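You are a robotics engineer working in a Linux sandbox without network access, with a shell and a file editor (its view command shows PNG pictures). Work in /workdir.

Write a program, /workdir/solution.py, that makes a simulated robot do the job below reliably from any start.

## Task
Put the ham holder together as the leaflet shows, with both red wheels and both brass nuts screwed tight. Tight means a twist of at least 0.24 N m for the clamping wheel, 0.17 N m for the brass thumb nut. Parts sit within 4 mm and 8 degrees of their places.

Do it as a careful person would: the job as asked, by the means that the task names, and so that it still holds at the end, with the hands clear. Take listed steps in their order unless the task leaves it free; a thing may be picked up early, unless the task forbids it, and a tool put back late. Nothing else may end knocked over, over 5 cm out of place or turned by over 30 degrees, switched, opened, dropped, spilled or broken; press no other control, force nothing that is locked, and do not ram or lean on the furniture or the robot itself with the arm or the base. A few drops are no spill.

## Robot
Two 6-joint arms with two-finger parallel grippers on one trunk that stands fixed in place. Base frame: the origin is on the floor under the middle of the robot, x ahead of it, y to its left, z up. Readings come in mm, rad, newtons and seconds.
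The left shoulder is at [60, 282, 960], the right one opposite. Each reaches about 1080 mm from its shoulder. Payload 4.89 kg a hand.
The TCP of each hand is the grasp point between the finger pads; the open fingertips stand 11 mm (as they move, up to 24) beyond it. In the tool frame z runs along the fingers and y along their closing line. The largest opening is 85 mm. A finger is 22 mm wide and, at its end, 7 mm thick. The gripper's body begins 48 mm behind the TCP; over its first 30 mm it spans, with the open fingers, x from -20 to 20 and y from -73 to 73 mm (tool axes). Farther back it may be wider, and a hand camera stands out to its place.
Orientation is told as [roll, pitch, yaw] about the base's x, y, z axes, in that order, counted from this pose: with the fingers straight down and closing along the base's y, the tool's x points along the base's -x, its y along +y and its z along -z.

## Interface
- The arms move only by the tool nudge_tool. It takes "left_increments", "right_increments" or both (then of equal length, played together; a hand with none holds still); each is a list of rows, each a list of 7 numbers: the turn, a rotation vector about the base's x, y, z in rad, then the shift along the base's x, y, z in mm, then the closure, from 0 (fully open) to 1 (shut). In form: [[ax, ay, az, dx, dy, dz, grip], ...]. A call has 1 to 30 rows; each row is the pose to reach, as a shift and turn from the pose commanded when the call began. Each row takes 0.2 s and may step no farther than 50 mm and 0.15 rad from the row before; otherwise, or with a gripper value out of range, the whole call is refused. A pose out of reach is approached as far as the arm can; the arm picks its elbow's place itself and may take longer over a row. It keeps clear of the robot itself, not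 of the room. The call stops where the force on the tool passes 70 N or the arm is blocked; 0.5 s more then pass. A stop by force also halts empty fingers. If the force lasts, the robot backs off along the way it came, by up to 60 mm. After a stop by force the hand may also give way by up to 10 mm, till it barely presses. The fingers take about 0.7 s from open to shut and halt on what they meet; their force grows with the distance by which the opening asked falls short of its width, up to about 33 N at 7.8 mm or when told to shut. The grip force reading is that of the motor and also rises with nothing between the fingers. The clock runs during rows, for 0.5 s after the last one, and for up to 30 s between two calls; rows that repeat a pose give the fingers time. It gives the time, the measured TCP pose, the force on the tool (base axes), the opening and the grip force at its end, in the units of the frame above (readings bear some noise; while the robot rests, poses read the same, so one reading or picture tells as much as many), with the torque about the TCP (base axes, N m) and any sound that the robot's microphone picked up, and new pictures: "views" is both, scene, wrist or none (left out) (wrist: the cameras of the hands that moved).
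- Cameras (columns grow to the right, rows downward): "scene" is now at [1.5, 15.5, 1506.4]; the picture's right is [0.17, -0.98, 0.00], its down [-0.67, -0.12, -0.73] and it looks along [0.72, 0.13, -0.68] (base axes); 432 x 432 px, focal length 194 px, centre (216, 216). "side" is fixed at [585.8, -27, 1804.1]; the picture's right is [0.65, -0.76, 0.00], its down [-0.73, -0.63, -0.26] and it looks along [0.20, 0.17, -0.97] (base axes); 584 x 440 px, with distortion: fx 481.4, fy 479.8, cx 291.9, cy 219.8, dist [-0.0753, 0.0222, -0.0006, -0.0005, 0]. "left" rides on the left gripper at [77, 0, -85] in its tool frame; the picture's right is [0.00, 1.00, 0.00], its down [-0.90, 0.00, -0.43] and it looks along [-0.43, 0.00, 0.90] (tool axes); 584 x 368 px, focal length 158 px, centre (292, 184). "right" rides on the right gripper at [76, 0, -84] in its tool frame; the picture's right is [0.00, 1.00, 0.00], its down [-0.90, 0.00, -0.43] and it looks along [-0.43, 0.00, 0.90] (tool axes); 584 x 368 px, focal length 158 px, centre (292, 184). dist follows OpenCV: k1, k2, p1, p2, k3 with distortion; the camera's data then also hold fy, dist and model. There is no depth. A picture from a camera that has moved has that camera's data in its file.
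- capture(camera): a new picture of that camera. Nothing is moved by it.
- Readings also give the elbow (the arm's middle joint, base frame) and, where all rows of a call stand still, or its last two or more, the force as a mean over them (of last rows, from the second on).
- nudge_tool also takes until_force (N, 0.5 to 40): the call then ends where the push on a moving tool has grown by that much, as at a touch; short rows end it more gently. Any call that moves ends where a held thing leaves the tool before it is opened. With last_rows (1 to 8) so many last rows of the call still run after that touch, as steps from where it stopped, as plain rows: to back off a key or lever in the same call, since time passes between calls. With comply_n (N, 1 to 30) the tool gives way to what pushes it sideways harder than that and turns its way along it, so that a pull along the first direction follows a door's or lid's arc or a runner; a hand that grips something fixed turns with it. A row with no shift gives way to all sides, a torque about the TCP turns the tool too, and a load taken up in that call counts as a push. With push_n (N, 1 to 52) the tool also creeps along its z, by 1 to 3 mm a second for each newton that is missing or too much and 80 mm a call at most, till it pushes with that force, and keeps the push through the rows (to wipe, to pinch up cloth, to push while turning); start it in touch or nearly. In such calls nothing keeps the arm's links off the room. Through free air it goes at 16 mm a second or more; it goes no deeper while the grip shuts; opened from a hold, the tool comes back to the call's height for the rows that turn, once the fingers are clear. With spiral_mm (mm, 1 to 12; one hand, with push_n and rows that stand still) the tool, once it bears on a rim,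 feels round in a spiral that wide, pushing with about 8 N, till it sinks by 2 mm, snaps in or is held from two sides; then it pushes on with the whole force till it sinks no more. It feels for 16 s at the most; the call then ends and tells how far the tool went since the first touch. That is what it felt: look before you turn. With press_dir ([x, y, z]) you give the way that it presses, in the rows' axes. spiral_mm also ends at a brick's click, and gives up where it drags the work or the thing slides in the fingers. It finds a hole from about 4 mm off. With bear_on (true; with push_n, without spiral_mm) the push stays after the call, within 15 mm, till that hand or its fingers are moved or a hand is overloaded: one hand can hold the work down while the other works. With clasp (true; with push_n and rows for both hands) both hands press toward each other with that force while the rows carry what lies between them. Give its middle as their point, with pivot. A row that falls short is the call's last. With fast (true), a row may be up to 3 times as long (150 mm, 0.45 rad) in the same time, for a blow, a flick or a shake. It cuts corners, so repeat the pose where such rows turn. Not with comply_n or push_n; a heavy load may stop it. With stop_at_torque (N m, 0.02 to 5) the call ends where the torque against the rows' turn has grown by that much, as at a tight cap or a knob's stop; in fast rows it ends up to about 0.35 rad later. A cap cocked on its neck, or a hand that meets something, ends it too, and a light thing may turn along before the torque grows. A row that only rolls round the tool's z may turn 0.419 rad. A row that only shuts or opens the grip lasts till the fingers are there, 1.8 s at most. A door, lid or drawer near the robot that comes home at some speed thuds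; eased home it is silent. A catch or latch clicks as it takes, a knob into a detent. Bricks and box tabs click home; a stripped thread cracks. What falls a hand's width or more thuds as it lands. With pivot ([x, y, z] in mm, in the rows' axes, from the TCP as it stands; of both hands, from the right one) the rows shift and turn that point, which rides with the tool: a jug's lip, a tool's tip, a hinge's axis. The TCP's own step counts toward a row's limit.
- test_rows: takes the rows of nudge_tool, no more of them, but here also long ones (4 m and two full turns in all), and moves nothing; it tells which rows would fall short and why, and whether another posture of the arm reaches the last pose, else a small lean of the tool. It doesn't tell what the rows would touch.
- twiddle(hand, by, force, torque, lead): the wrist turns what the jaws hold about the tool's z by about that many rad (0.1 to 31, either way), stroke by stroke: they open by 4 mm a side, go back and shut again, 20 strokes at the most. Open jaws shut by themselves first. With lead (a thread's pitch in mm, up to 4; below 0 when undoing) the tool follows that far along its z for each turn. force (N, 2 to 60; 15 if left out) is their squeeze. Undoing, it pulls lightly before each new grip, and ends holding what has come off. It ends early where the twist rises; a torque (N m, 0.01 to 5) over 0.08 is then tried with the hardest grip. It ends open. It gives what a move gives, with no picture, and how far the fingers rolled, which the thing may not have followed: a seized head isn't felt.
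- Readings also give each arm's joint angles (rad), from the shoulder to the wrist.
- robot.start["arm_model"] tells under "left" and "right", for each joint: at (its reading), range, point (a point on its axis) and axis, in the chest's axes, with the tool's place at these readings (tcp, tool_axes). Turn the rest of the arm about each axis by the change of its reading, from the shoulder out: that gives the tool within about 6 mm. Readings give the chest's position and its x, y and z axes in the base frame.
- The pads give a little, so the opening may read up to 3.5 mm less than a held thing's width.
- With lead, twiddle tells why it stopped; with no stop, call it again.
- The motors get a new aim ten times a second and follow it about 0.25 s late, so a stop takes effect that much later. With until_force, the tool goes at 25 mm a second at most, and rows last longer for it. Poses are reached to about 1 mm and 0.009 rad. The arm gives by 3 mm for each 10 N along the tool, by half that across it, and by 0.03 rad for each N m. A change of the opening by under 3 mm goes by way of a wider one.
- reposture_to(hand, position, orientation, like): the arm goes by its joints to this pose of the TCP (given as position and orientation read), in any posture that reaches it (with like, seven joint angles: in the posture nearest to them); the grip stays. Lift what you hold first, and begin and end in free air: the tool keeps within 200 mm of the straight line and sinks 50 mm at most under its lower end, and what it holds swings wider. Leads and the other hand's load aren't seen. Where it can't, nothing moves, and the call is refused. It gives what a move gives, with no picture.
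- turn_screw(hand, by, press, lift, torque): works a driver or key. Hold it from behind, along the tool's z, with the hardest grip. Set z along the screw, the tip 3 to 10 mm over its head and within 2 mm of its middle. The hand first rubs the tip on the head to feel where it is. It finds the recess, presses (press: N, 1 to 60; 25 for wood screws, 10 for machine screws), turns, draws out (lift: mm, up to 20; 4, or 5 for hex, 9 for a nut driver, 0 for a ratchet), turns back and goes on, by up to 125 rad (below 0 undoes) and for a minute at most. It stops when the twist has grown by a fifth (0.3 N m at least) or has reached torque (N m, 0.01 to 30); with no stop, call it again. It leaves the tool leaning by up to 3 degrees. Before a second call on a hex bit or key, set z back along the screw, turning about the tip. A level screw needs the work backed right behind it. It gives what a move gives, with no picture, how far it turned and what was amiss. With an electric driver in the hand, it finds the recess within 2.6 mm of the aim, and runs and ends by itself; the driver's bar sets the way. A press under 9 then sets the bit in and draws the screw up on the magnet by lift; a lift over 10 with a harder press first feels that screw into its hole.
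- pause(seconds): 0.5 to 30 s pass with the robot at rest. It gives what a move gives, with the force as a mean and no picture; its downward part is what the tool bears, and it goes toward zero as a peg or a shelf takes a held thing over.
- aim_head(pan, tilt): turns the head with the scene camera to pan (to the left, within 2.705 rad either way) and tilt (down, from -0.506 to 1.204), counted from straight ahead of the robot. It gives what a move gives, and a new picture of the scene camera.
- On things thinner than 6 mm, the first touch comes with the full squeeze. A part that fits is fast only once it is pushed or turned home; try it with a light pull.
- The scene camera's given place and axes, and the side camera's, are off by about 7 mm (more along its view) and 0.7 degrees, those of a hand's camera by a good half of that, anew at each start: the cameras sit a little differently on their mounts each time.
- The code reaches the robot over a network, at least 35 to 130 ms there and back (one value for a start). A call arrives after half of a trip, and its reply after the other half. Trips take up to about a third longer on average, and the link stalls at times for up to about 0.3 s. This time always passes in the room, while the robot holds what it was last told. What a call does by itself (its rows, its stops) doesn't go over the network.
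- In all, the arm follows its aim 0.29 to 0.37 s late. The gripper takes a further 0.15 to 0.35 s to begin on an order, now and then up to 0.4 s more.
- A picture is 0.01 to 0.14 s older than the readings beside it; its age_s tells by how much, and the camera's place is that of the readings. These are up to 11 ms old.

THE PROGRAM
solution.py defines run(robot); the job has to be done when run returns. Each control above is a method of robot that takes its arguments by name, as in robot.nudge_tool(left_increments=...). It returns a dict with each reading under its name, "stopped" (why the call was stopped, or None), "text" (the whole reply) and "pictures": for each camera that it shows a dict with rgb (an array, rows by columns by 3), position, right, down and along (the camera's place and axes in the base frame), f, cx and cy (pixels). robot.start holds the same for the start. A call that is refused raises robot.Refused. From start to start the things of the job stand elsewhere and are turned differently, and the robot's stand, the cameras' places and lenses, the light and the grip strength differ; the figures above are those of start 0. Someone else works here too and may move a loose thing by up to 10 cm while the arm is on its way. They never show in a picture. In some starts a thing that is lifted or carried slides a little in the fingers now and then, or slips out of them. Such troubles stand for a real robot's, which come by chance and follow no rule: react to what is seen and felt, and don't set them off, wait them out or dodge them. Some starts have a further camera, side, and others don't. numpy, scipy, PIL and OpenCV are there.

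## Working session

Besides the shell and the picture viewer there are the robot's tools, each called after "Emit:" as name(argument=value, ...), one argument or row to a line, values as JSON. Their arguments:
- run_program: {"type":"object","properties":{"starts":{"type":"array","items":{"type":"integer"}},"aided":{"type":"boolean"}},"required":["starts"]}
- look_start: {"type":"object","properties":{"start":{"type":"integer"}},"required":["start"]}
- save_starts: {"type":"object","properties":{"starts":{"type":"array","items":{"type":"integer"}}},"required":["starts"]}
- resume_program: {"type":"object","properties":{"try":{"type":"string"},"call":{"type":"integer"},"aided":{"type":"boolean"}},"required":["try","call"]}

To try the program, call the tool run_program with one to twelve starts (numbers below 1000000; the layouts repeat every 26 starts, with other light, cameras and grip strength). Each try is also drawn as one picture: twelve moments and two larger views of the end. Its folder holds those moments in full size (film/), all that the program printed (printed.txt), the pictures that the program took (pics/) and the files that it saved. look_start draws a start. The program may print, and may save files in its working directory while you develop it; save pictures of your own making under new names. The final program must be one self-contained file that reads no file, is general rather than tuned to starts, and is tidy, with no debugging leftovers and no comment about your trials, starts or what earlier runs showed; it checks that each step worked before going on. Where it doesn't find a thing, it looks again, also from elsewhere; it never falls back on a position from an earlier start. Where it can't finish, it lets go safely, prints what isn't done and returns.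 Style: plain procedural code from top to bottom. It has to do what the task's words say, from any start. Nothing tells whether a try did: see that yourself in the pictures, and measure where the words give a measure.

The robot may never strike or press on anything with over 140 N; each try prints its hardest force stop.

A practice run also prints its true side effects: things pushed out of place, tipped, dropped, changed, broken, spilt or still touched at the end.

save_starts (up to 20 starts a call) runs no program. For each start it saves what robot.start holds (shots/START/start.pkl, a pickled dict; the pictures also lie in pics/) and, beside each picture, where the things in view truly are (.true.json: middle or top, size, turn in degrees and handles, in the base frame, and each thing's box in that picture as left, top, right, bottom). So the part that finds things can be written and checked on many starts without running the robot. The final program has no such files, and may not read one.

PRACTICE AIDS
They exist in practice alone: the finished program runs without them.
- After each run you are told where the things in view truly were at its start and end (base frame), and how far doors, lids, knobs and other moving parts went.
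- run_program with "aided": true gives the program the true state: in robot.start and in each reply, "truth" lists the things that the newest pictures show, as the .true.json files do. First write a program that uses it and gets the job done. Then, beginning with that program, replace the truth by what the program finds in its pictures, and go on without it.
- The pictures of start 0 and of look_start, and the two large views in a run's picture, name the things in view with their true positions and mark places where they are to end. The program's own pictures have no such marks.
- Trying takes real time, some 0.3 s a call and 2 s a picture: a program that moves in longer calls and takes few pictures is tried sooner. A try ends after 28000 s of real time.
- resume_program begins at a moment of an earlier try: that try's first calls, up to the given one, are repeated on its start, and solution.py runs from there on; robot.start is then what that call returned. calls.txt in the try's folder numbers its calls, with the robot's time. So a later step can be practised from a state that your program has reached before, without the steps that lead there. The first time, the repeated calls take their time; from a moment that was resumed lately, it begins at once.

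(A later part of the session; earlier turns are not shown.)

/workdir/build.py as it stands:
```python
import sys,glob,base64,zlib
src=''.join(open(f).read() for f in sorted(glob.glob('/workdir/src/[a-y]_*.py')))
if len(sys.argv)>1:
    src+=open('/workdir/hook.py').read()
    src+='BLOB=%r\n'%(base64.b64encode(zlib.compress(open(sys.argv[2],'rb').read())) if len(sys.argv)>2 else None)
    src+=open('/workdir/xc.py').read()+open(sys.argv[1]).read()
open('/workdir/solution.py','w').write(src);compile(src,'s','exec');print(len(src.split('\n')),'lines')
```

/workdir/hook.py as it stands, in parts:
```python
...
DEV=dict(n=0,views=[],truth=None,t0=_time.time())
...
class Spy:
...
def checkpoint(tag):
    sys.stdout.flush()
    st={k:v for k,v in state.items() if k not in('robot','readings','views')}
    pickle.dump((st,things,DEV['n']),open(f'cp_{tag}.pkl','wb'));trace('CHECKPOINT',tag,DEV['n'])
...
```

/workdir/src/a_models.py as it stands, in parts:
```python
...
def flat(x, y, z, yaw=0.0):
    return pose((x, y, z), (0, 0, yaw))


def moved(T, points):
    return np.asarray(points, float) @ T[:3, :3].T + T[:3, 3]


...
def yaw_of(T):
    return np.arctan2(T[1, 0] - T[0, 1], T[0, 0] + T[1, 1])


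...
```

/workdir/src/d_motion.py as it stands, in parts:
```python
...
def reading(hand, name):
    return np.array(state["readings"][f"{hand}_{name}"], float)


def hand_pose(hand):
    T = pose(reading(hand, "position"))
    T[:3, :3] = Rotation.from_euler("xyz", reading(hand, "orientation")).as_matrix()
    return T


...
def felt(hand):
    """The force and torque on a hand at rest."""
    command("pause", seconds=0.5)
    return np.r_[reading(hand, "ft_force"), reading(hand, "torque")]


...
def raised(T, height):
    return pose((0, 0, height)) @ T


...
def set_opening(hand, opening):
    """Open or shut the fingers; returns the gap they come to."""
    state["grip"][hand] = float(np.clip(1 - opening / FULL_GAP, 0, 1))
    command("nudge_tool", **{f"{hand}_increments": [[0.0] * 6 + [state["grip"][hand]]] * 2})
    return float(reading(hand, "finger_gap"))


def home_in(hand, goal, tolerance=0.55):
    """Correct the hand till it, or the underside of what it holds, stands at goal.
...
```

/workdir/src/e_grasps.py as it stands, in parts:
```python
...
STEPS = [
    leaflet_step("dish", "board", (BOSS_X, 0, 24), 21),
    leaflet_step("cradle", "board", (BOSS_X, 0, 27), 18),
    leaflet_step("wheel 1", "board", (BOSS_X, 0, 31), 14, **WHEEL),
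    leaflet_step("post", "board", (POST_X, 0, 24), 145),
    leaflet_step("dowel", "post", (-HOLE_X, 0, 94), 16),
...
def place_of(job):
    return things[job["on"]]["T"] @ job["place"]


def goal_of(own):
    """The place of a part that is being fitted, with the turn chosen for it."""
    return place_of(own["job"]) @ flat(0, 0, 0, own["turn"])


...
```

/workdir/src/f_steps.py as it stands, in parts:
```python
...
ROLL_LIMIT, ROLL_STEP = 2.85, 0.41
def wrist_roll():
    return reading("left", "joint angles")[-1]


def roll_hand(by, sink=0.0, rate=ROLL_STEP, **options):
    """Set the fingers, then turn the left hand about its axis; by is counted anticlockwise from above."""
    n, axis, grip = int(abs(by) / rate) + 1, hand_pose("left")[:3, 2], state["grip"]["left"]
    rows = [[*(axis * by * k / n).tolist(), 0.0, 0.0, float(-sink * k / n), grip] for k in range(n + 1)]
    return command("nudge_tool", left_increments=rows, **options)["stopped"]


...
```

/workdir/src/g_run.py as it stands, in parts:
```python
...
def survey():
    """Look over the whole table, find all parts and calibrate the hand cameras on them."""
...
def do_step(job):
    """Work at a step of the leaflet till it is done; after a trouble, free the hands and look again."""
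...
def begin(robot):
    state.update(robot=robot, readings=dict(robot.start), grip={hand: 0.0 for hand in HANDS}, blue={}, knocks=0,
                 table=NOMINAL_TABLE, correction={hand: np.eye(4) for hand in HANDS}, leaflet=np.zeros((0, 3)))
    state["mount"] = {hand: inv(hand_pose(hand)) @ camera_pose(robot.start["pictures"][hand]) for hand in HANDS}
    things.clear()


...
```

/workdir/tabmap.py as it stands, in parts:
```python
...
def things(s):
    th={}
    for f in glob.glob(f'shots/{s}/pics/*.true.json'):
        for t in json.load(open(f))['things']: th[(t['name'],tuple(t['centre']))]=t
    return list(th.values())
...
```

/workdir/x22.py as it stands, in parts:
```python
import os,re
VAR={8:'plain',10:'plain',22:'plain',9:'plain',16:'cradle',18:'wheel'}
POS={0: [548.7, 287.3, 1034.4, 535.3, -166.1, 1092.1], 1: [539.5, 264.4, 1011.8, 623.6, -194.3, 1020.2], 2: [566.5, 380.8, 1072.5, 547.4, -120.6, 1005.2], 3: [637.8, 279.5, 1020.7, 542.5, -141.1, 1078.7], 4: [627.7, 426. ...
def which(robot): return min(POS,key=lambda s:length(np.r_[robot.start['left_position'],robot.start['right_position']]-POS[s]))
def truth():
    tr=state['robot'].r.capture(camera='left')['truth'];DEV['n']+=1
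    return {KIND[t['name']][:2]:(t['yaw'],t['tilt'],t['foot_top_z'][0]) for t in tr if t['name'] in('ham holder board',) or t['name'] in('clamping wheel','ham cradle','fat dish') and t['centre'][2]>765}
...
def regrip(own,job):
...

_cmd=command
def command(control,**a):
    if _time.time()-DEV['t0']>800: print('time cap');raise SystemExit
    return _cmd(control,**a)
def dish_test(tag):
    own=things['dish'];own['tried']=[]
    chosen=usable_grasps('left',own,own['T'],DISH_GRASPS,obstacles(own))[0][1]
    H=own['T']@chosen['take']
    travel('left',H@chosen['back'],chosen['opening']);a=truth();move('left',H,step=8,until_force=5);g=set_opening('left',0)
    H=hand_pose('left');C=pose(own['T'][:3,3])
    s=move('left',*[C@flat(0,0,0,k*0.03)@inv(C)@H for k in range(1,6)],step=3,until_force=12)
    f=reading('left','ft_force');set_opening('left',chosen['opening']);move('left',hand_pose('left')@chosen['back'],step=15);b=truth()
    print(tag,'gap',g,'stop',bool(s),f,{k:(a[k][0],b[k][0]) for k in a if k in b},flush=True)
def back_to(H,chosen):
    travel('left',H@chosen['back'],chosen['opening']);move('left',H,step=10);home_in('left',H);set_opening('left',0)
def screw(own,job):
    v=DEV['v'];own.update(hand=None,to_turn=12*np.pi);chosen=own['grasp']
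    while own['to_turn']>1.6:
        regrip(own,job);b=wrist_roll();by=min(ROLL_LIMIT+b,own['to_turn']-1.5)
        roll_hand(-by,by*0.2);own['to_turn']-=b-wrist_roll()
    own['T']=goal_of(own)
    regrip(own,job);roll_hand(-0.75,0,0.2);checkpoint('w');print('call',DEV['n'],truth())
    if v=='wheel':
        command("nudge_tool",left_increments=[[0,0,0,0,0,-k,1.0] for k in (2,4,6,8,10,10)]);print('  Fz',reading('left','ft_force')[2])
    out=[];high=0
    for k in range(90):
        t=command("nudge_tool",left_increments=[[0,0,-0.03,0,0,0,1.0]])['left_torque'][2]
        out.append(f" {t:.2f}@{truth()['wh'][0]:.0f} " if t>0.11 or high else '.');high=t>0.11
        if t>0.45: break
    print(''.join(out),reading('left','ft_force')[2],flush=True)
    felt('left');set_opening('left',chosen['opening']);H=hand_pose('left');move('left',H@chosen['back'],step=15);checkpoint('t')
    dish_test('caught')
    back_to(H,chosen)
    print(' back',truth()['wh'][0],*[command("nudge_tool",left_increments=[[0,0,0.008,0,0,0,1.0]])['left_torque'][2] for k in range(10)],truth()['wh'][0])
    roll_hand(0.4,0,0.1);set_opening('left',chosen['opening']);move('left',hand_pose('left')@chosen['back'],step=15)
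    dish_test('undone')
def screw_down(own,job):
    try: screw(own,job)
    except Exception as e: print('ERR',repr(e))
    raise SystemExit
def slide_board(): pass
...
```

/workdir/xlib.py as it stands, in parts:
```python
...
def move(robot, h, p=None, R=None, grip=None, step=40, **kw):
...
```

```bash
cd /workdir; cat tw.py; python3 tw.py "wheel 1" | cut -c1-220 | tail -45; echo; python3 tw.py "wheel 2" | cut -c1-220 | tail -12; grep -E "CHECKPOINT|^\[.*\] (dish|cradle|wheel 1|calibrated)" runs/064_start10/trace.txt; tail -2 runs/064_start10/calls.log; sed -n 1,60p src/e_grasps.py
```

```text
import re,glob,sys,numpy as np
R=[]
for f in sorted(glob.glob(sys.argv[2] if len(sys.argv)>2 else 'runs/0[3-9]*/trace.txt')):
    cur=None;s=[];stop=None;F=None
    for l in open(f):
        m=re.match(r'\[\d+ t=\d+ r=\d+\] (\S+( \d)?)$',l.strip())
        if m: cur=m.group(1)
        if cur!=sys.argv[1]: continue
        m=re.search(r'  twist \[\s*(-?[\d.]+)',l)
        if m: s.append(float(m.group(1)))
        m=re.search(r'  stroke (\S+) True',l)
        if m and stop is None: stop=float(m.group(1))
    if s and stop is not None: R.append((stop,f.split('/')[1],s))
for stop,n,s in sorted(R):
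    print(f"{stop:5.2f} {n[:3]}s{n[9:]:3} n={len(s):2} end={stop-0.03*len(s):5.2f} ",''.join(str(min(9,int(max(0,x)*10+.5))) for x in s))
-0.59 039s14  n= 2 end=-0.65  37
-0.50 032s23  n= 9 end=-0.77  002222434
-0.49 043s38  n= 6 end=-0.67  002455
-0.47 039s21  n= 9 end=-0.74  001332146
-0.45 035s23  n=13 end=-0.84  3232221111345
-0.45 039s19  n= 9 end=-0.72  102332245
-0.43 044s45  n= 7 end=-0.64  0002356
-0.42 032s12  n= 4 end=-0.54  0127
-0.40 034s12  n= 6 end=-0.58  011145
-0.40 034s9   n= 6 end=-0.58  104425
-0.37 035s20  n=12 end=-0.73  001444433125
-0.35 037s27  n= 3 end=-0.44  444
-0.35 044s41  n= 9 end=-0.62  034333224
-0.34 037s35  n=11 end=-0.67  44433222134
-0.33 044s46  n= 3 end=-0.42  015
-0.32 039s15  n=11 end=-0.65  00033332135
-0.31 037s26  n= 2 end=-0.37  47
-0.26 040s23  n=35 end=-1.31  44400011345000133450011234501002345
-0.25 030s1   n= 1 end=-0.28  7
-0.22 044s48  n= 1 end=-0.25  7
-0.14 032s9   n= 2 end=-0.20  49
-0.13 041s15  n=16 end=-0.61  2614700615375106
-0.11 039s23  n= 2 end=-0.17  35
-0.08 040s15  n=29 end=-0.95  11045010456001245000146000136
-0.07 035s15  n= 1 end=-0.10  6
-0.01 044s49  n= 3 end=-0.10  046
 0.03 037s34  n= 7 end=-0.18  0013345
 0.12 030s5   n=60 end=-1.68  101213311000101010001000010000110101000000000001000100000016
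 0.12 038s16  n=59 end=-1.65  10101000000011101000000110000100101000100000000000024332134
 0.15 039s12  n=50 end=-1.35  41000100101000011000100100010000000000000100000005
 0.15 061s53  n=57 end=-1.56  233330001101101001000110000001000000100001001100000010034
 0.18 044s42  n=52 end=-1.38  3000101100000100010010001010100110010111001010010005
 0.19 037s36  n=54 end=-1.43  011010101010110010001000010000000001000000101000010047
 0.20 035s22  n=53 end=-1.39  31010000100000010100000000010000010100010000101100055
 0.23 037s29  n=53 end=-1.36  33000000000000110000011001000011100110011001010010105
 0.25 035s17  n=51 end=-1.28  000001000010000100000101000010101001000100011101014
 0.26 032s3   n=51 end=-1.27  233110010100010010001110000101011101100110010100036
 0.28 035s19  n=51 end=-1.25  222301001100000010000000110010111101110001010110005
 0.28 037s31  n=53 end=-1.31  10000000001000100000001001010000100000110110100010046
 0.29 037s30  n=49 end=-1.18  0000001001010100000000000100000000010013323211345
 0.30 032s7   n=50 end=-1.20  23223330000000000000000000100111000000000110003225
 0.31 030s6   n=50 end=-1.19  22223330010000100010110000000010100101000101001046
 0.31 035s25  n=52 end=-1.25  0100000110000101000101100011011000110100010000010105
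 0.32 044s43  n=52 end=-1.24  2222230000100011000000100001000111000000001110001135
 0.34 039s18  n=49 end=-1.13  0010001000000100000001010001001001110001001000015

 0.06 034s7   n=23 end=-0.63  22222233344445544423245
 0.06 037s26  n=15 end=-0.39  211212212343545
 0.06 037s31  n=21 end=-0.57  122222233334432212445
 0.06 037s36  n=15 end=-0.39  212212133334555
 0.06 039s12  n=18 end=-0.48  222212222324344455
 0.06 039s18  n=15 end=-0.39  112222333334456
 0.06 044s40  n=13 end=-0.33  2112223334445
 0.06 044s48  n=13 end=-0.33  1222232324545
 0.06 044s49  n=18 end=-0.48  112122323343244445
 0.07 035s19  n=16 end=-0.41  1122223333335455
 0.07 044s44  n=14 end=-0.35  21222232343445
 0.07 044s47  n=18 end=-0.47  112222222334344455
[26 t=39 r=52] dish 0.82 [1001.37  518.63]
[26 t=39 r=54] cradle 0.85 [744.41 525.47]
[26 t=39 r=54] wheel 1 0.86 [741.75 406.07]
[35 t=60 r=78] calibrated 739.04 [ 3.96  3.47 -1.71] [ 0.58 -0.11  0.06]
[35 t=60 r=78] dish
[56 t=98 r=130] cradle
[73 t=125 r=170] wheel 1
[115 t=221 r=331] CHECKPOINT w 115
[150 t=254 r=415] CHECKPOINT t 150
185 300.6 nudge l n=2 [0.   0.   0.   0.   0.   0.   0.85] {} -> [849.2 370.3 791.6] [-27.9   -0.11  32.89] F[-0.4  0.3 -0.5] T[0.02 0.01 0.02] gap 12.7 0.0 
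186 301.9 nudge l n=3 [ 0.    0.    0.   -8.95 13.72 30.93  0.85] {} -> [838.9 383.4 823.2] [-28.02  -0.17  33.  ] F[ 0.8  0.3 -0.9] T[-0.03  0.04  0.04] gap 12.7 0.0 


# ---------------------------------------------------------------- ways to hold the parts

def grasp(x, y, z, yaw, width, tilt=0.0, twist=0.0, lean=0.0, slack=9.0, back=45.0, cost=0.0):
    """A grasp with the fingertips at (x, y, z) of a part, closing across yaw.

    tilt turns the hand about its closing line and lean about the line across that. With twist the
    hand comes in askew and the part swings round as the fingers shut. slack is the room left on
    either side of the part and back the distance from which the hand goes in.
    """
    hold = flat(x, y, z + 11 * np.sin(abs(tilt)), yaw) @ pose(turn=(lean, tilt, 0)) \
        @ flat(0, 0, tip_reach(width))
    take = flat(x, y, 0, twist) @ flat(-x, -y, 0) @ hold
    opening = FULL_GAP if twist else width + 2 * slack
    return dict(hold=hold, take=take, width=width, opening=opening, twist=twist, back=flat(0, 0, back),
                cost=cost + 12 * abs(tilt) + 60 * abs(twist))


def in_frame(frame, chosen):
    return dict(chosen, hold=frame @ chosen["hold"], take=frame @ chosen["take"])


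def both_ways(x, y, z, yaw, width, tilts=(0,), **more):
    return [grasp(x, y, z, yaw + turn, width, np.radians(tilt), **more) for turn in (0, np.pi) for tilt in tilts]


def all_round(z, width, tilts=(0,), **more):
    return [g for yaw in np.arange(12) * np.pi / 12 for g in both_ways(0, 0, z, yaw, width, tilts, **more)]


TILTS = (0, -15, 15, -30, 30, 45)
DISH_GRASPS = [grasp(59.8 * np.cos(a), 59.8 * np.sin(a), 8, a + side * ACROSS, 4, lean=side * 0.49, slack=4.5, back=35)
               for a in np.arange(18) * np.pi / 9 for side in (1, -1)]

# For putting a part in its place:
FITTING_GRASPS = {
    "dish": DISH_GRASPS,
    "cradle": both_ways(0, 0, -0.3, ACROSS, 40, slack=7, back=35),
    "wheel": all_round(5, 34, slack=7, back=35),
    "nut": all_round(5, 24.2, slack=7, back=32),
    "dowel": all_round(19, 12, back=32),
    "post": [grasp(-5, 0, 80, np.pi, 40, back=50), grasp(-5, 0, 80, 0, 40, back=50, cost=2)],
    "arm": [grasp(8, 0, 3, np.pi, 40), grasp(8, 0, 3, 0, 40, cost=2)],
    "saddle": both_ways(0, 0, 2.5, ACROSS, 28),
    "bar": both_ways(0, 0, 7, ACROSS, 28, back=35),
}

# For moving it to another spot on the table:
SHIFTING_GRASPS = {
    "dish": DISH_GRASPS,
    "cradle": both_ways(0, 0, -0.3, ACROSS, 40, slack=7, back=35)
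    + [g for y in (-38, 38) for g in both_ways(0, y, 0.5, ACROSS, 40, TILTS, back=55, cost=15)],
    "wheel": all_round(4, 34, (0, 20, 40), slack=6),
    "nut": all_round(3, 24.2, (0, 20, 40), slack=6),
    "dowel": all_round(19, 12, (0, 20, 40)),
    "post": both_ways(0, 0, 86, 0, 40, TILTS, back=55)
    + [grasp(end * 22, 0, 50, (1 - end) * ACROSS, 40, tilt, twist, back=60, cost=10)
       for end in (1, -1) for tilt in (0.8, 1.0) for twist in np.arange(-9, 10) * 0.11],
    "arm": both_ways(-17, 0, 3, 0, 40, TILTS) + both_ways(15, 0, 3, 0, 40, TILTS, cost=8)
```

```bash
cd /workdir; for d in runs/063* runs/062*; do echo $d; cat $d/printed.txt | cut -c1-200; done 2>/dev/null | head -150; grep -n "^STEPS" -B3 -A22 src/*.py
```

```text
runs/063_start10
VARIANT pull
call 106 {'bo': (-95.0, 0, 740.0), 'di': (-123.0, 0, 764.0), 'cr': (-95.0, 0, 767.0), 'wh': (-23.0, 0, 772.0)}
  Fz 0.4
  stroke -1.28 True 0.2 (-176.0, 0, 771.0)
   -0.03 13 0035554432356 Fz 1.1 (180.0, 0, 771.0)
   0.02 20 03010100000100000000 Fz -0.5 (-158.0, 0, 771.0)
runs/063_start12
VARIANT cradle
cradle: neither hand can get at it
cradle: neither hand can get at it
cradle: neither hand can get at it
cradle: neither hand can get at it
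cradle: neither hand can get at it
cradle: neither hand can get at it
cradle: neither hand can get at it
cradle: neither hand can get at it
Traceback (most recent call last):
  File "solution.py", line 2107, in run
    for k in dict(bare=[2],dish=[0,2],cradle=[1,2]).get(v,[0,1,2]): do_step(STEPS[k])
                                                                    ~~~~~~~^^^^^^^^^^
  File "solution.py", line 1960, in do_step
    raise Trouble(f"the {job['name']} could not be fitted")
<run_path>.Trouble: the cradle could not be fitted
runs/063_start16
VARIANT home
  pressed [-0.7  1.7  7.6] None
  pressed [-5.2  0.6 22. ] None
call 103 {'bo': (-89.0, 0, 740.0), 'di': (-116.0, 0, 764.0), 'cr': (-88.0, 0, 767.0), 'wh': (9.0, 0, 772.0)}
  stroke -0.21 True 0.1 (-82.0, 0, 771.0)
   -0.03 12 000544331245 Fz -0.9 (-87.0, 0, 771.0)
   0.02 20 21101011010010000000 Fz 0.1 (-66.0, 0, 771.0)
runs/063_start17
VARIANT twiddle
0], [0.0, 1.0, 0.0], [0.0, 0.0, 1.0]]|head pan, tilt: [0.147, 0.738]|fingers rolled: 18.5|strokes: 7 {'bo': (-83.0, 0, 740.0), 'di': (-108.0, 0, 764.0), 'cr': (-82.0, 0, 767.0), 'wh': (-69.0, 0, 775.0
, [0.0, 1.0, 0.0], [0.0, 0.0, 1.0]]|head pan, tilt: [0.147, 0.738]|fingers rolled: 15.533|strokes: 6 {'bo': (-83.0, 0, 740.0), 'di': (-108.0, 0, 764.0), 'cr': (-82.0, 0, 767.0), 'wh': (121.0, 0, 772.0
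   -0.03 60 100000110000101110100000001000001000100110100100001001010000 Fz -0.4 (18.0, 0, 772.0)
   0.02 20 00000001001000000000 Fz -0.6 (41.0, 0, 772.0)
runs/063_start18
VARIANT fast
call 107 {'bo': (-78.0, 0, 740.0), 'di': (-108.0, 0, 764.0), 'cr': (-78.0, 0, 767.0), 'wh': (-5.0, 0, 772.0)}
wheel 1: the robot refused a move: row 2 steps farther than a row can; nothing moved
call 348 {'bo': (-78.0, 0, 740.0), 'di': (-108.0, 0, 764.0), 'cr': (-78.0, 0, 767.0), 'wh': (-164.0, 0, 771.0)}
wheel 1: the robot refused a move: row 2 steps farther than a row can; nothing moved
call 618 {'bo': (-78.0, 0, 740.0), 'di': (-108.0, 0, 764.0), 'cr': (-78.0, 0, 767.0), 'wh': (-167.0, 0, 771.0)}
wheel 1: the robot refused a move: row 2 steps farther than a row can; nothing moved
call 912 {'bo': (-79.0, 0, 740.0), 'di': (-108.0, 0, 764.0), 'cr': (-78.0, 0, 767.0), 'wh': (-165.0, 0, 771.0)}
wheel 1: the robot refused a move: row 2 steps farther than a row can; nothing moved
call 1188 {'bo': (-79.0, 0, 740.0), 'di': (-108.0, 0, 764.0), 'cr': (-78.0, 0, 767.0), 'wh': (-164.0, 0, 771.0)}
wheel 1: the robot refused a move: row 2 steps farther than a row can; nothing moved
wheel 1: the board is not where it was
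wheel 1: its spot on the table is taken
call 1474 {'bo': (-82.0, 0, 740.0), 'di': (-111.0, 0, 764.0), 'cr': (-81.0, 0, 767.0), 'wh': (-165.0, 0, 771.0)}
wheel 1: the robot refused a move: row 2 steps farther than a row can; nothing moved
Traceback (most recent call last):
  File "solution.py", line 2107, in run
    for k in dict(bare=[2],dish=[0,2],cradle=[1,2]).get(v,[0,1,2]): do_step(STEPS[k])
                                                                    ~~~~~~~^^^^^^^^^^
  File "solution.py", line 1960, in do_step
    raise Trouble(f"the {job['name']} could not be fitted")
<run_path>.Trouble: the wheel 1 could not be fitted
runs/063_start2
VARIANT bare
call 69 {'bo': (-84.0, 0, 740.0), 'wh': (-30.0, 0, 772.0)}
  stroke 0.31 True -1.2 (-98.0, 0, 771.0)
   -0.03 12 223233434337 Fz 1.7 (-116.0, 0, 771.0)
   0.02 20 13344433333332222121 Fz 0.3 (-95.0, 0, 771.0)
runs/063_start21
VARIANT twiddle
dish: it has slipped out of the fingers
0], [0.0, 1.0, 0.0], [0.0, 0.0, 1.0]]|head pan, tilt: [0.155, 0.766]|fingers rolled: 18.5|strokes: 7 {'bo': (-95.0, 0, 740.0), 'di': (-99.0, 0, 764.0), 'cr': (-94.0, 0, 767.0), 'wh': (-89.0, 0, 775.0)
, [0.0, 1.0, 0.0], [0.0, 0.0, 1.0]]|head pan, tilt: [0.155, 0.766]|fingers rolled: 15.708|strokes: 6 {'bo': (-95.0, 0, 740.0), 'di': (-99.0, 0, 764.0), 'cr': (-94.0, 0, 767.0), 'wh': (90.0, 0, 772.0)}
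   -0.03 60 010110001000011000000001100010010100001110001000100010000000 Fz -0.4 (-12.0, 0, 772.0)
   0.02 20 00010100000100001001 Fz -0.7 (11.0, 0, 772.0)
runs/063_start22
VARIANT press
call 106 {'bo': (-83.0, 0, 740.0), 'di': (-66.0, 0, 764.0), 'cr': (-83.0, 0, 767.0), 'wh': (25.0, 0, 772.0)}
  Fz 8.7
  stroke -0.26 True 0.0 (-67.0, 0, 771.0)
   -0.03 4 1018 Fz -0.7 (-72.0, 0, 771.0)
   0.02 20 31000010011101011100 Fz -0.2 (-51.0, 0, 771.0)
runs/063_start4
VARIANT dish
call 91 {'bo': (-91.0, 0, 740.0), 'di': (-95.0, 0, 764.0), 'wh': (-9.0, 0, 772.0)}
  stroke 0.31 True 1.0 (-77.0, 0, 771.0)
   -0.03 19 2222322213333443456 Fz -0.6 (-95.0, 0, 771.0)
   0.02 20 03343433323332222221 Fz -0.2 (-74.0, 0, 771.0)
runs/063_start5
VARIANT across
call 105 {'bo': (-78.0, 0, 740.0), 'di': (-70.0, 0, 764.0), 'cr': (-168.0, 0, 767.0), 'wh': (-52.0, 0, 772.0)}
  stroke -0.41 True 0.0 (-154.0, 0, 771.0)
   -0.03 14 10023332212456 Fz 0.6 (-160.0, 0, 771.0)
   0.02 20 14110000010010001000 Fz 0.1 (-139.0, 0, 771.0)
runs/063_start8
VARIANT quick
dish: it is not where it was
call 137 {'bo': (-96.0, 0, 740.0), 'di': (-66.0, 0, 764.0), 'cr': (-96.0, 0, 767.0), 'wh': (-43.0, 0, 772.0)}
  stroke -0.97 True -0.3 (-162.0, 0, 771.0)
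   -0.03 11 00110000038 Fz -0.8 (-179.0, 0, 771.0)
   0.02 20 33001000000001000010 Fz 0.0 (-158.0, 0, 771.0)
runs/063_start9
VARIANT pull2
call 101 {'bo': (-90.0, 0, 740.0), 'di': (-107.0, 0, 764.0), 'cr': (-90.0, 0, 767.0), 'wh': (52.0, 0, 772.0)}
  Fz -8.7
  stroke -0.84 True -0.4 (-73.0, 0, 771.0)
   -0.03 5 01007 Fz -0.6 (-80.0, 0, 771.0)
   0.02 20 32001000000000000011 Fz 0.1 (-58.0, 0, 771.0)
runs/062_start40
{'board': (-70.0, 0, [830.0, 600.0, 824.0]), 'dish': (-82.0, 0, [789.0, 707.0, 772.0]), 'cradle': (-69.0, 0, [790.0, 708.0, 790.0]), 'wheel': (-153.0, 0, [790.0, 708.0, 781.0])}
43.9 0.79 0.90 0.64 0.61 0.53 0.51 0.41 0.37 0.30 0.23 0.27 0.37 [0.3 0.  0.3] (-153.0, 0, [790.0, 708.0, 781.0])
16.0 0.61 0.77 0.85 0.67 0.61 0.57 0.47 0.44 0.34 0.29 0.23 0.23 [ 3.7 -2.3 -0.4] (-153.0, 0, [790.0, 708.0, 781.0])
-11.4 0.35 0.56 0.69 0.87 0.69 0.61 0.58 0.46 0.45 0.37 0.29 0.28 [-0.1 -2.9  0.2] (-153.0, 0, [790.0, 708.0, 781.0])
-38.8 0.28 0.35 0.52 0.74 0.94 0.70 0.63 0.56 0.50 0.42 0.38 0.29 [-0.1 -0.3 -0.7] (-153.0, 0, [790.0, 708.0, 781.0])
-66.3 0.26 0.14 0.30 0.47 0.71 0.84 0.68 0.63 0.61 0.49 0.47 0.39 [-0.3  0.  -0.9] (-153.0, 0, [790.0, 708.0, 781.0])
-93.4 0.32 0.26 0.15 0.34 0.49 0.70 0.87 0.68 0.63 0.60 0.50 0.41 [ 0.7 -0.9 -0.3] (-153.0, 0, [790.0, 708.0, 781.0])
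-120.7 0.38 0.31 0.31 0.20 0.30 0.46 0.69 0.86 0.70 0.66 0.55 0.52 [ 3.1 -1.5  0. ] (-153.0, 0, [790.0, 708.0, 781.0])
{'board': (-70.0, 0, [830.0, 600.0, 824.0]), 'dish': (-82.0, 0, [789.0, 707.0, 772.0]), 'cradle': (-69.0, 0, [790.0, 708.0, 790.0]), 'wheel': (-153.0, 0, [790.0, 708.0, 781.0])}
src/e_grasps.py-95-
src/e_grasps.py-96-
src/e_grasps.py-97-WHEEL, NUT = dict(rests=7.5, pitch=1.25, torque=0.24), dict(rests=6.0, pitch=1.0, torque=0.17)
src/e_grasps.py:98:STEPS = [
src/e_grasps.py-99-    leaflet_step("dish", "board", (BOSS_X, 0, 24), 21),
src/e_grasps.py-100-    leaflet_step("cradle", "board", (BOSS_X, 0, 27), 18),
src/e_grasps.py-101-    leaflet_step("wheel 1", "board", (BOSS_X, 0, 31), 14, **WHEEL),
src/e_grasps.py-102-    leaflet_step("post", "board", (POST_X, 0, 24), 145),
src/e_grasps.py-103-    leaflet_step("dowel", "post", (-HOLE_X, 0, 94), 16),
src/e_grasps.py-104-    leaflet_step("arm", "board", (POST_X, 0, 134), 35),
src/e_grasps.py-105-    leaflet_step("wheel 2", "board", (POST_X + HOLE_X, 0, 154), 15, **WHEEL),
src/e_grasps.py-106-    leaflet_step("saddle", "arm", (ARM_STUD_X, 0, 20), 44),
src/e_grasps.py-107-    leaflet_step("bar", "arm", (ARM_STUD_X, 0, 46), 18),
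src/e_grasps.py-108-    leaflet_step("nut 1", "arm", (ARM_STUD_X, -ARM_STUD_Y, 51), 13, **NUT),
src/e_grasps.py-109-    leaflet_step("nut 2", "arm", (ARM_STUD_X, ARM_STUD_Y, 51), 13, **NUT),
src/e_grasps.py-110-]
src/e_grasps.py-111-
src/e_grasps.py-112-
src/e_grasps.py-113-def place_of(job):
src/e_grasps.py-114-    return things[job["on"]]["T"] @ job["place"]
src/e_grasps.py-115-
src/e_grasps.py-116-
src/e_grasps.py-117-def goal_of(own):
src/e_grasps.py-118-    """The place of a part that is being fitted, with the turn chosen for it."""
src/e_grasps.py-119-    return place_of(own["job"]) @ flat(0, 0, 0, own["turn"])
src/e_grasps.py-120-
```

```bash
cd /workdir; python3 - <<'E'
s=open('x22.py').read()
head=s[:s.index('_cmd=command')].replace("VAR={8:'plain',10:'plain',22:'plain',9:'plain',16:'cradle',18:'wheel'}","VAR={10:'pass',22:'pass',16:'pass',5:'pass',9:'scan',4:'scan',18:'reverse',2:'reverse'}")
open('x23.py','w').write(head+'''
_cmd=command
def command(control,**a):
    if _time.time()-DEV['t0']>840: print('time cap');raise SystemExit
    return _cmd(control,**a)
def rel():
    t=truth();return f"wh {t['wh'][0]:.0f} z{t['wh'][2]:.0f} cr {(t['cr'][0]-t['bo'][0]+90)%180-90:.0f} rel {(t['wh'][0]-t['cr'][0]+45)%90-45:.0f}"
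def digits(out): return ''.join(str(min(9,int(abs(x)*10+.5))) for x in out)
def grip_cradle():
    own=things['cradle'];H=own['T']@flat(0,0,0,DEV.get('cy',0))@own['fitting_grasp']['hold']
    set_opening('left',54);move('left',raised(H,9));move('left',raised(H,0.7),step=4,until_force=5);home_in('left',raised(H,0.7));return set_opening('left',0)
def leave_cradle():
    set_opening('left',54);move('left',raised(hand_pose('left'),9))
def turn_cradle(to):
    g=grip_cradle();s=roll_hand(to*1.2-DEV.get('cy',0),0,0.04);t=reading('left','torque')[2];DEV['cy']=to
    leave_cradle();print(' cradle to',to,'gap',g,'T',t,rel(),flush=True)
def grip_wheel(own,job):
    here=hand_pose('left');chosen=own['grasp']
    if wrist_roll()<0: roll_hand(-wrist_roll())
    H=flat(*moved(place_of(job),[0,0,chosen['hold'][2,3]]),yaw_of(hand_pose('left')));move('left',H);set_opening('left',0)
def advance(own,job):
    grip_wheel(own,job);b=wrist_roll();roll_hand(-2.2,0,0.1,stop_at_torque=0.14);out=[];a=rel()
    while wrist_roll()>-3:
        out.append(command("nudge_tool",left_increments=[[0,0,-0.03,0,0,0,1.0]])['left_torque'][2])
        if out[-1]>0.42: break
        if len(out)>7 and max(out[-7:])<0.12: roll_hand(max(-2.2,-2.9-wrist_roll()),0,0.1,stop_at_torque=0.14);out.append(0.0);out.append(0.125)
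    print(' advance',round(b-wrist_roll(),2),a,digits(out),rel(),flush=True)
def reverse(n,by=0.03):
    print(' reverse',digits([command("nudge_tool",left_increments=[[0,0,by,0,0,0,1.0]])['left_torque'][2] for k in range(n)]),rel(),flush=True)
def screw(own,job):
    v=DEV['v'];own.update(hand=None,to_turn=12*np.pi)
    while own['to_turn']>0.9:
        regrip(own,job);b=wrist_roll();by=min(ROLL_LIMIT+b,own['to_turn']-0.8)
        roll_hand(-by,by*0.2);own['to_turn']-=b-wrist_roll()
    own['T']=goal_of(own)
    set_opening('left',48);roll_hand(1-wrist_roll());checkpoint('w')
    advance(own,job);checkpoint('t')
    if v=='pass':
        for k in range(8):
            turn_cradle(-0.09);advance(own,job);turn_cradle(0.09);advance(own,job)
    if v=='reverse':
        turn_cradle(0.04);grip_wheel(own,job);reverse(40);set_opening('left',48);advance(own,job)
        turn_cradle(0.09);grip_wheel(own,job);reverse(40)
    if v=='scan':
        for k in range(3):
            grip_cradle();H=hand_pose('left');out=[]
            for z in (0.4,0.8,1.2,1.6,2,3):
                move('left',raised(H,z));out.append((round(hand_pose('left')[2,3]-H[2,3],1),round(felt('left')[2],1)))
            move('left',H);print(' lift',np.array(out).ravel())
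            print(' twist',[command("nudge_tool",left_increments=[[0,0,by,0,0,0,1.0]])['left_torque'][2] for by in [0.02]*5+[-0.02]*5],rel());leave_cradle()
            grip_wheel(own,job);roll_hand((0.7,2.5,0.1)[k],0,0.2)
def screw_down(own,job):
    try: screw(own,job)
    except Exception as e: print('ERR',__import__('traceback').format_exc())
    raise SystemExit
def slide_board(): pass
def run(robot):
    v=DEV['v']=VAR[which(robot)];print('VARIANT',v)
    begin(Spy(robot))
    try:
        survey();do_step(STEPS[0]);do_step(STEPS[1]);do_step(STEPS[2])
    except SystemExit: pass
    raise RuntimeError('experiment only')
''')
E
python3 build.py x23.py
```

```text
2136 lines
```

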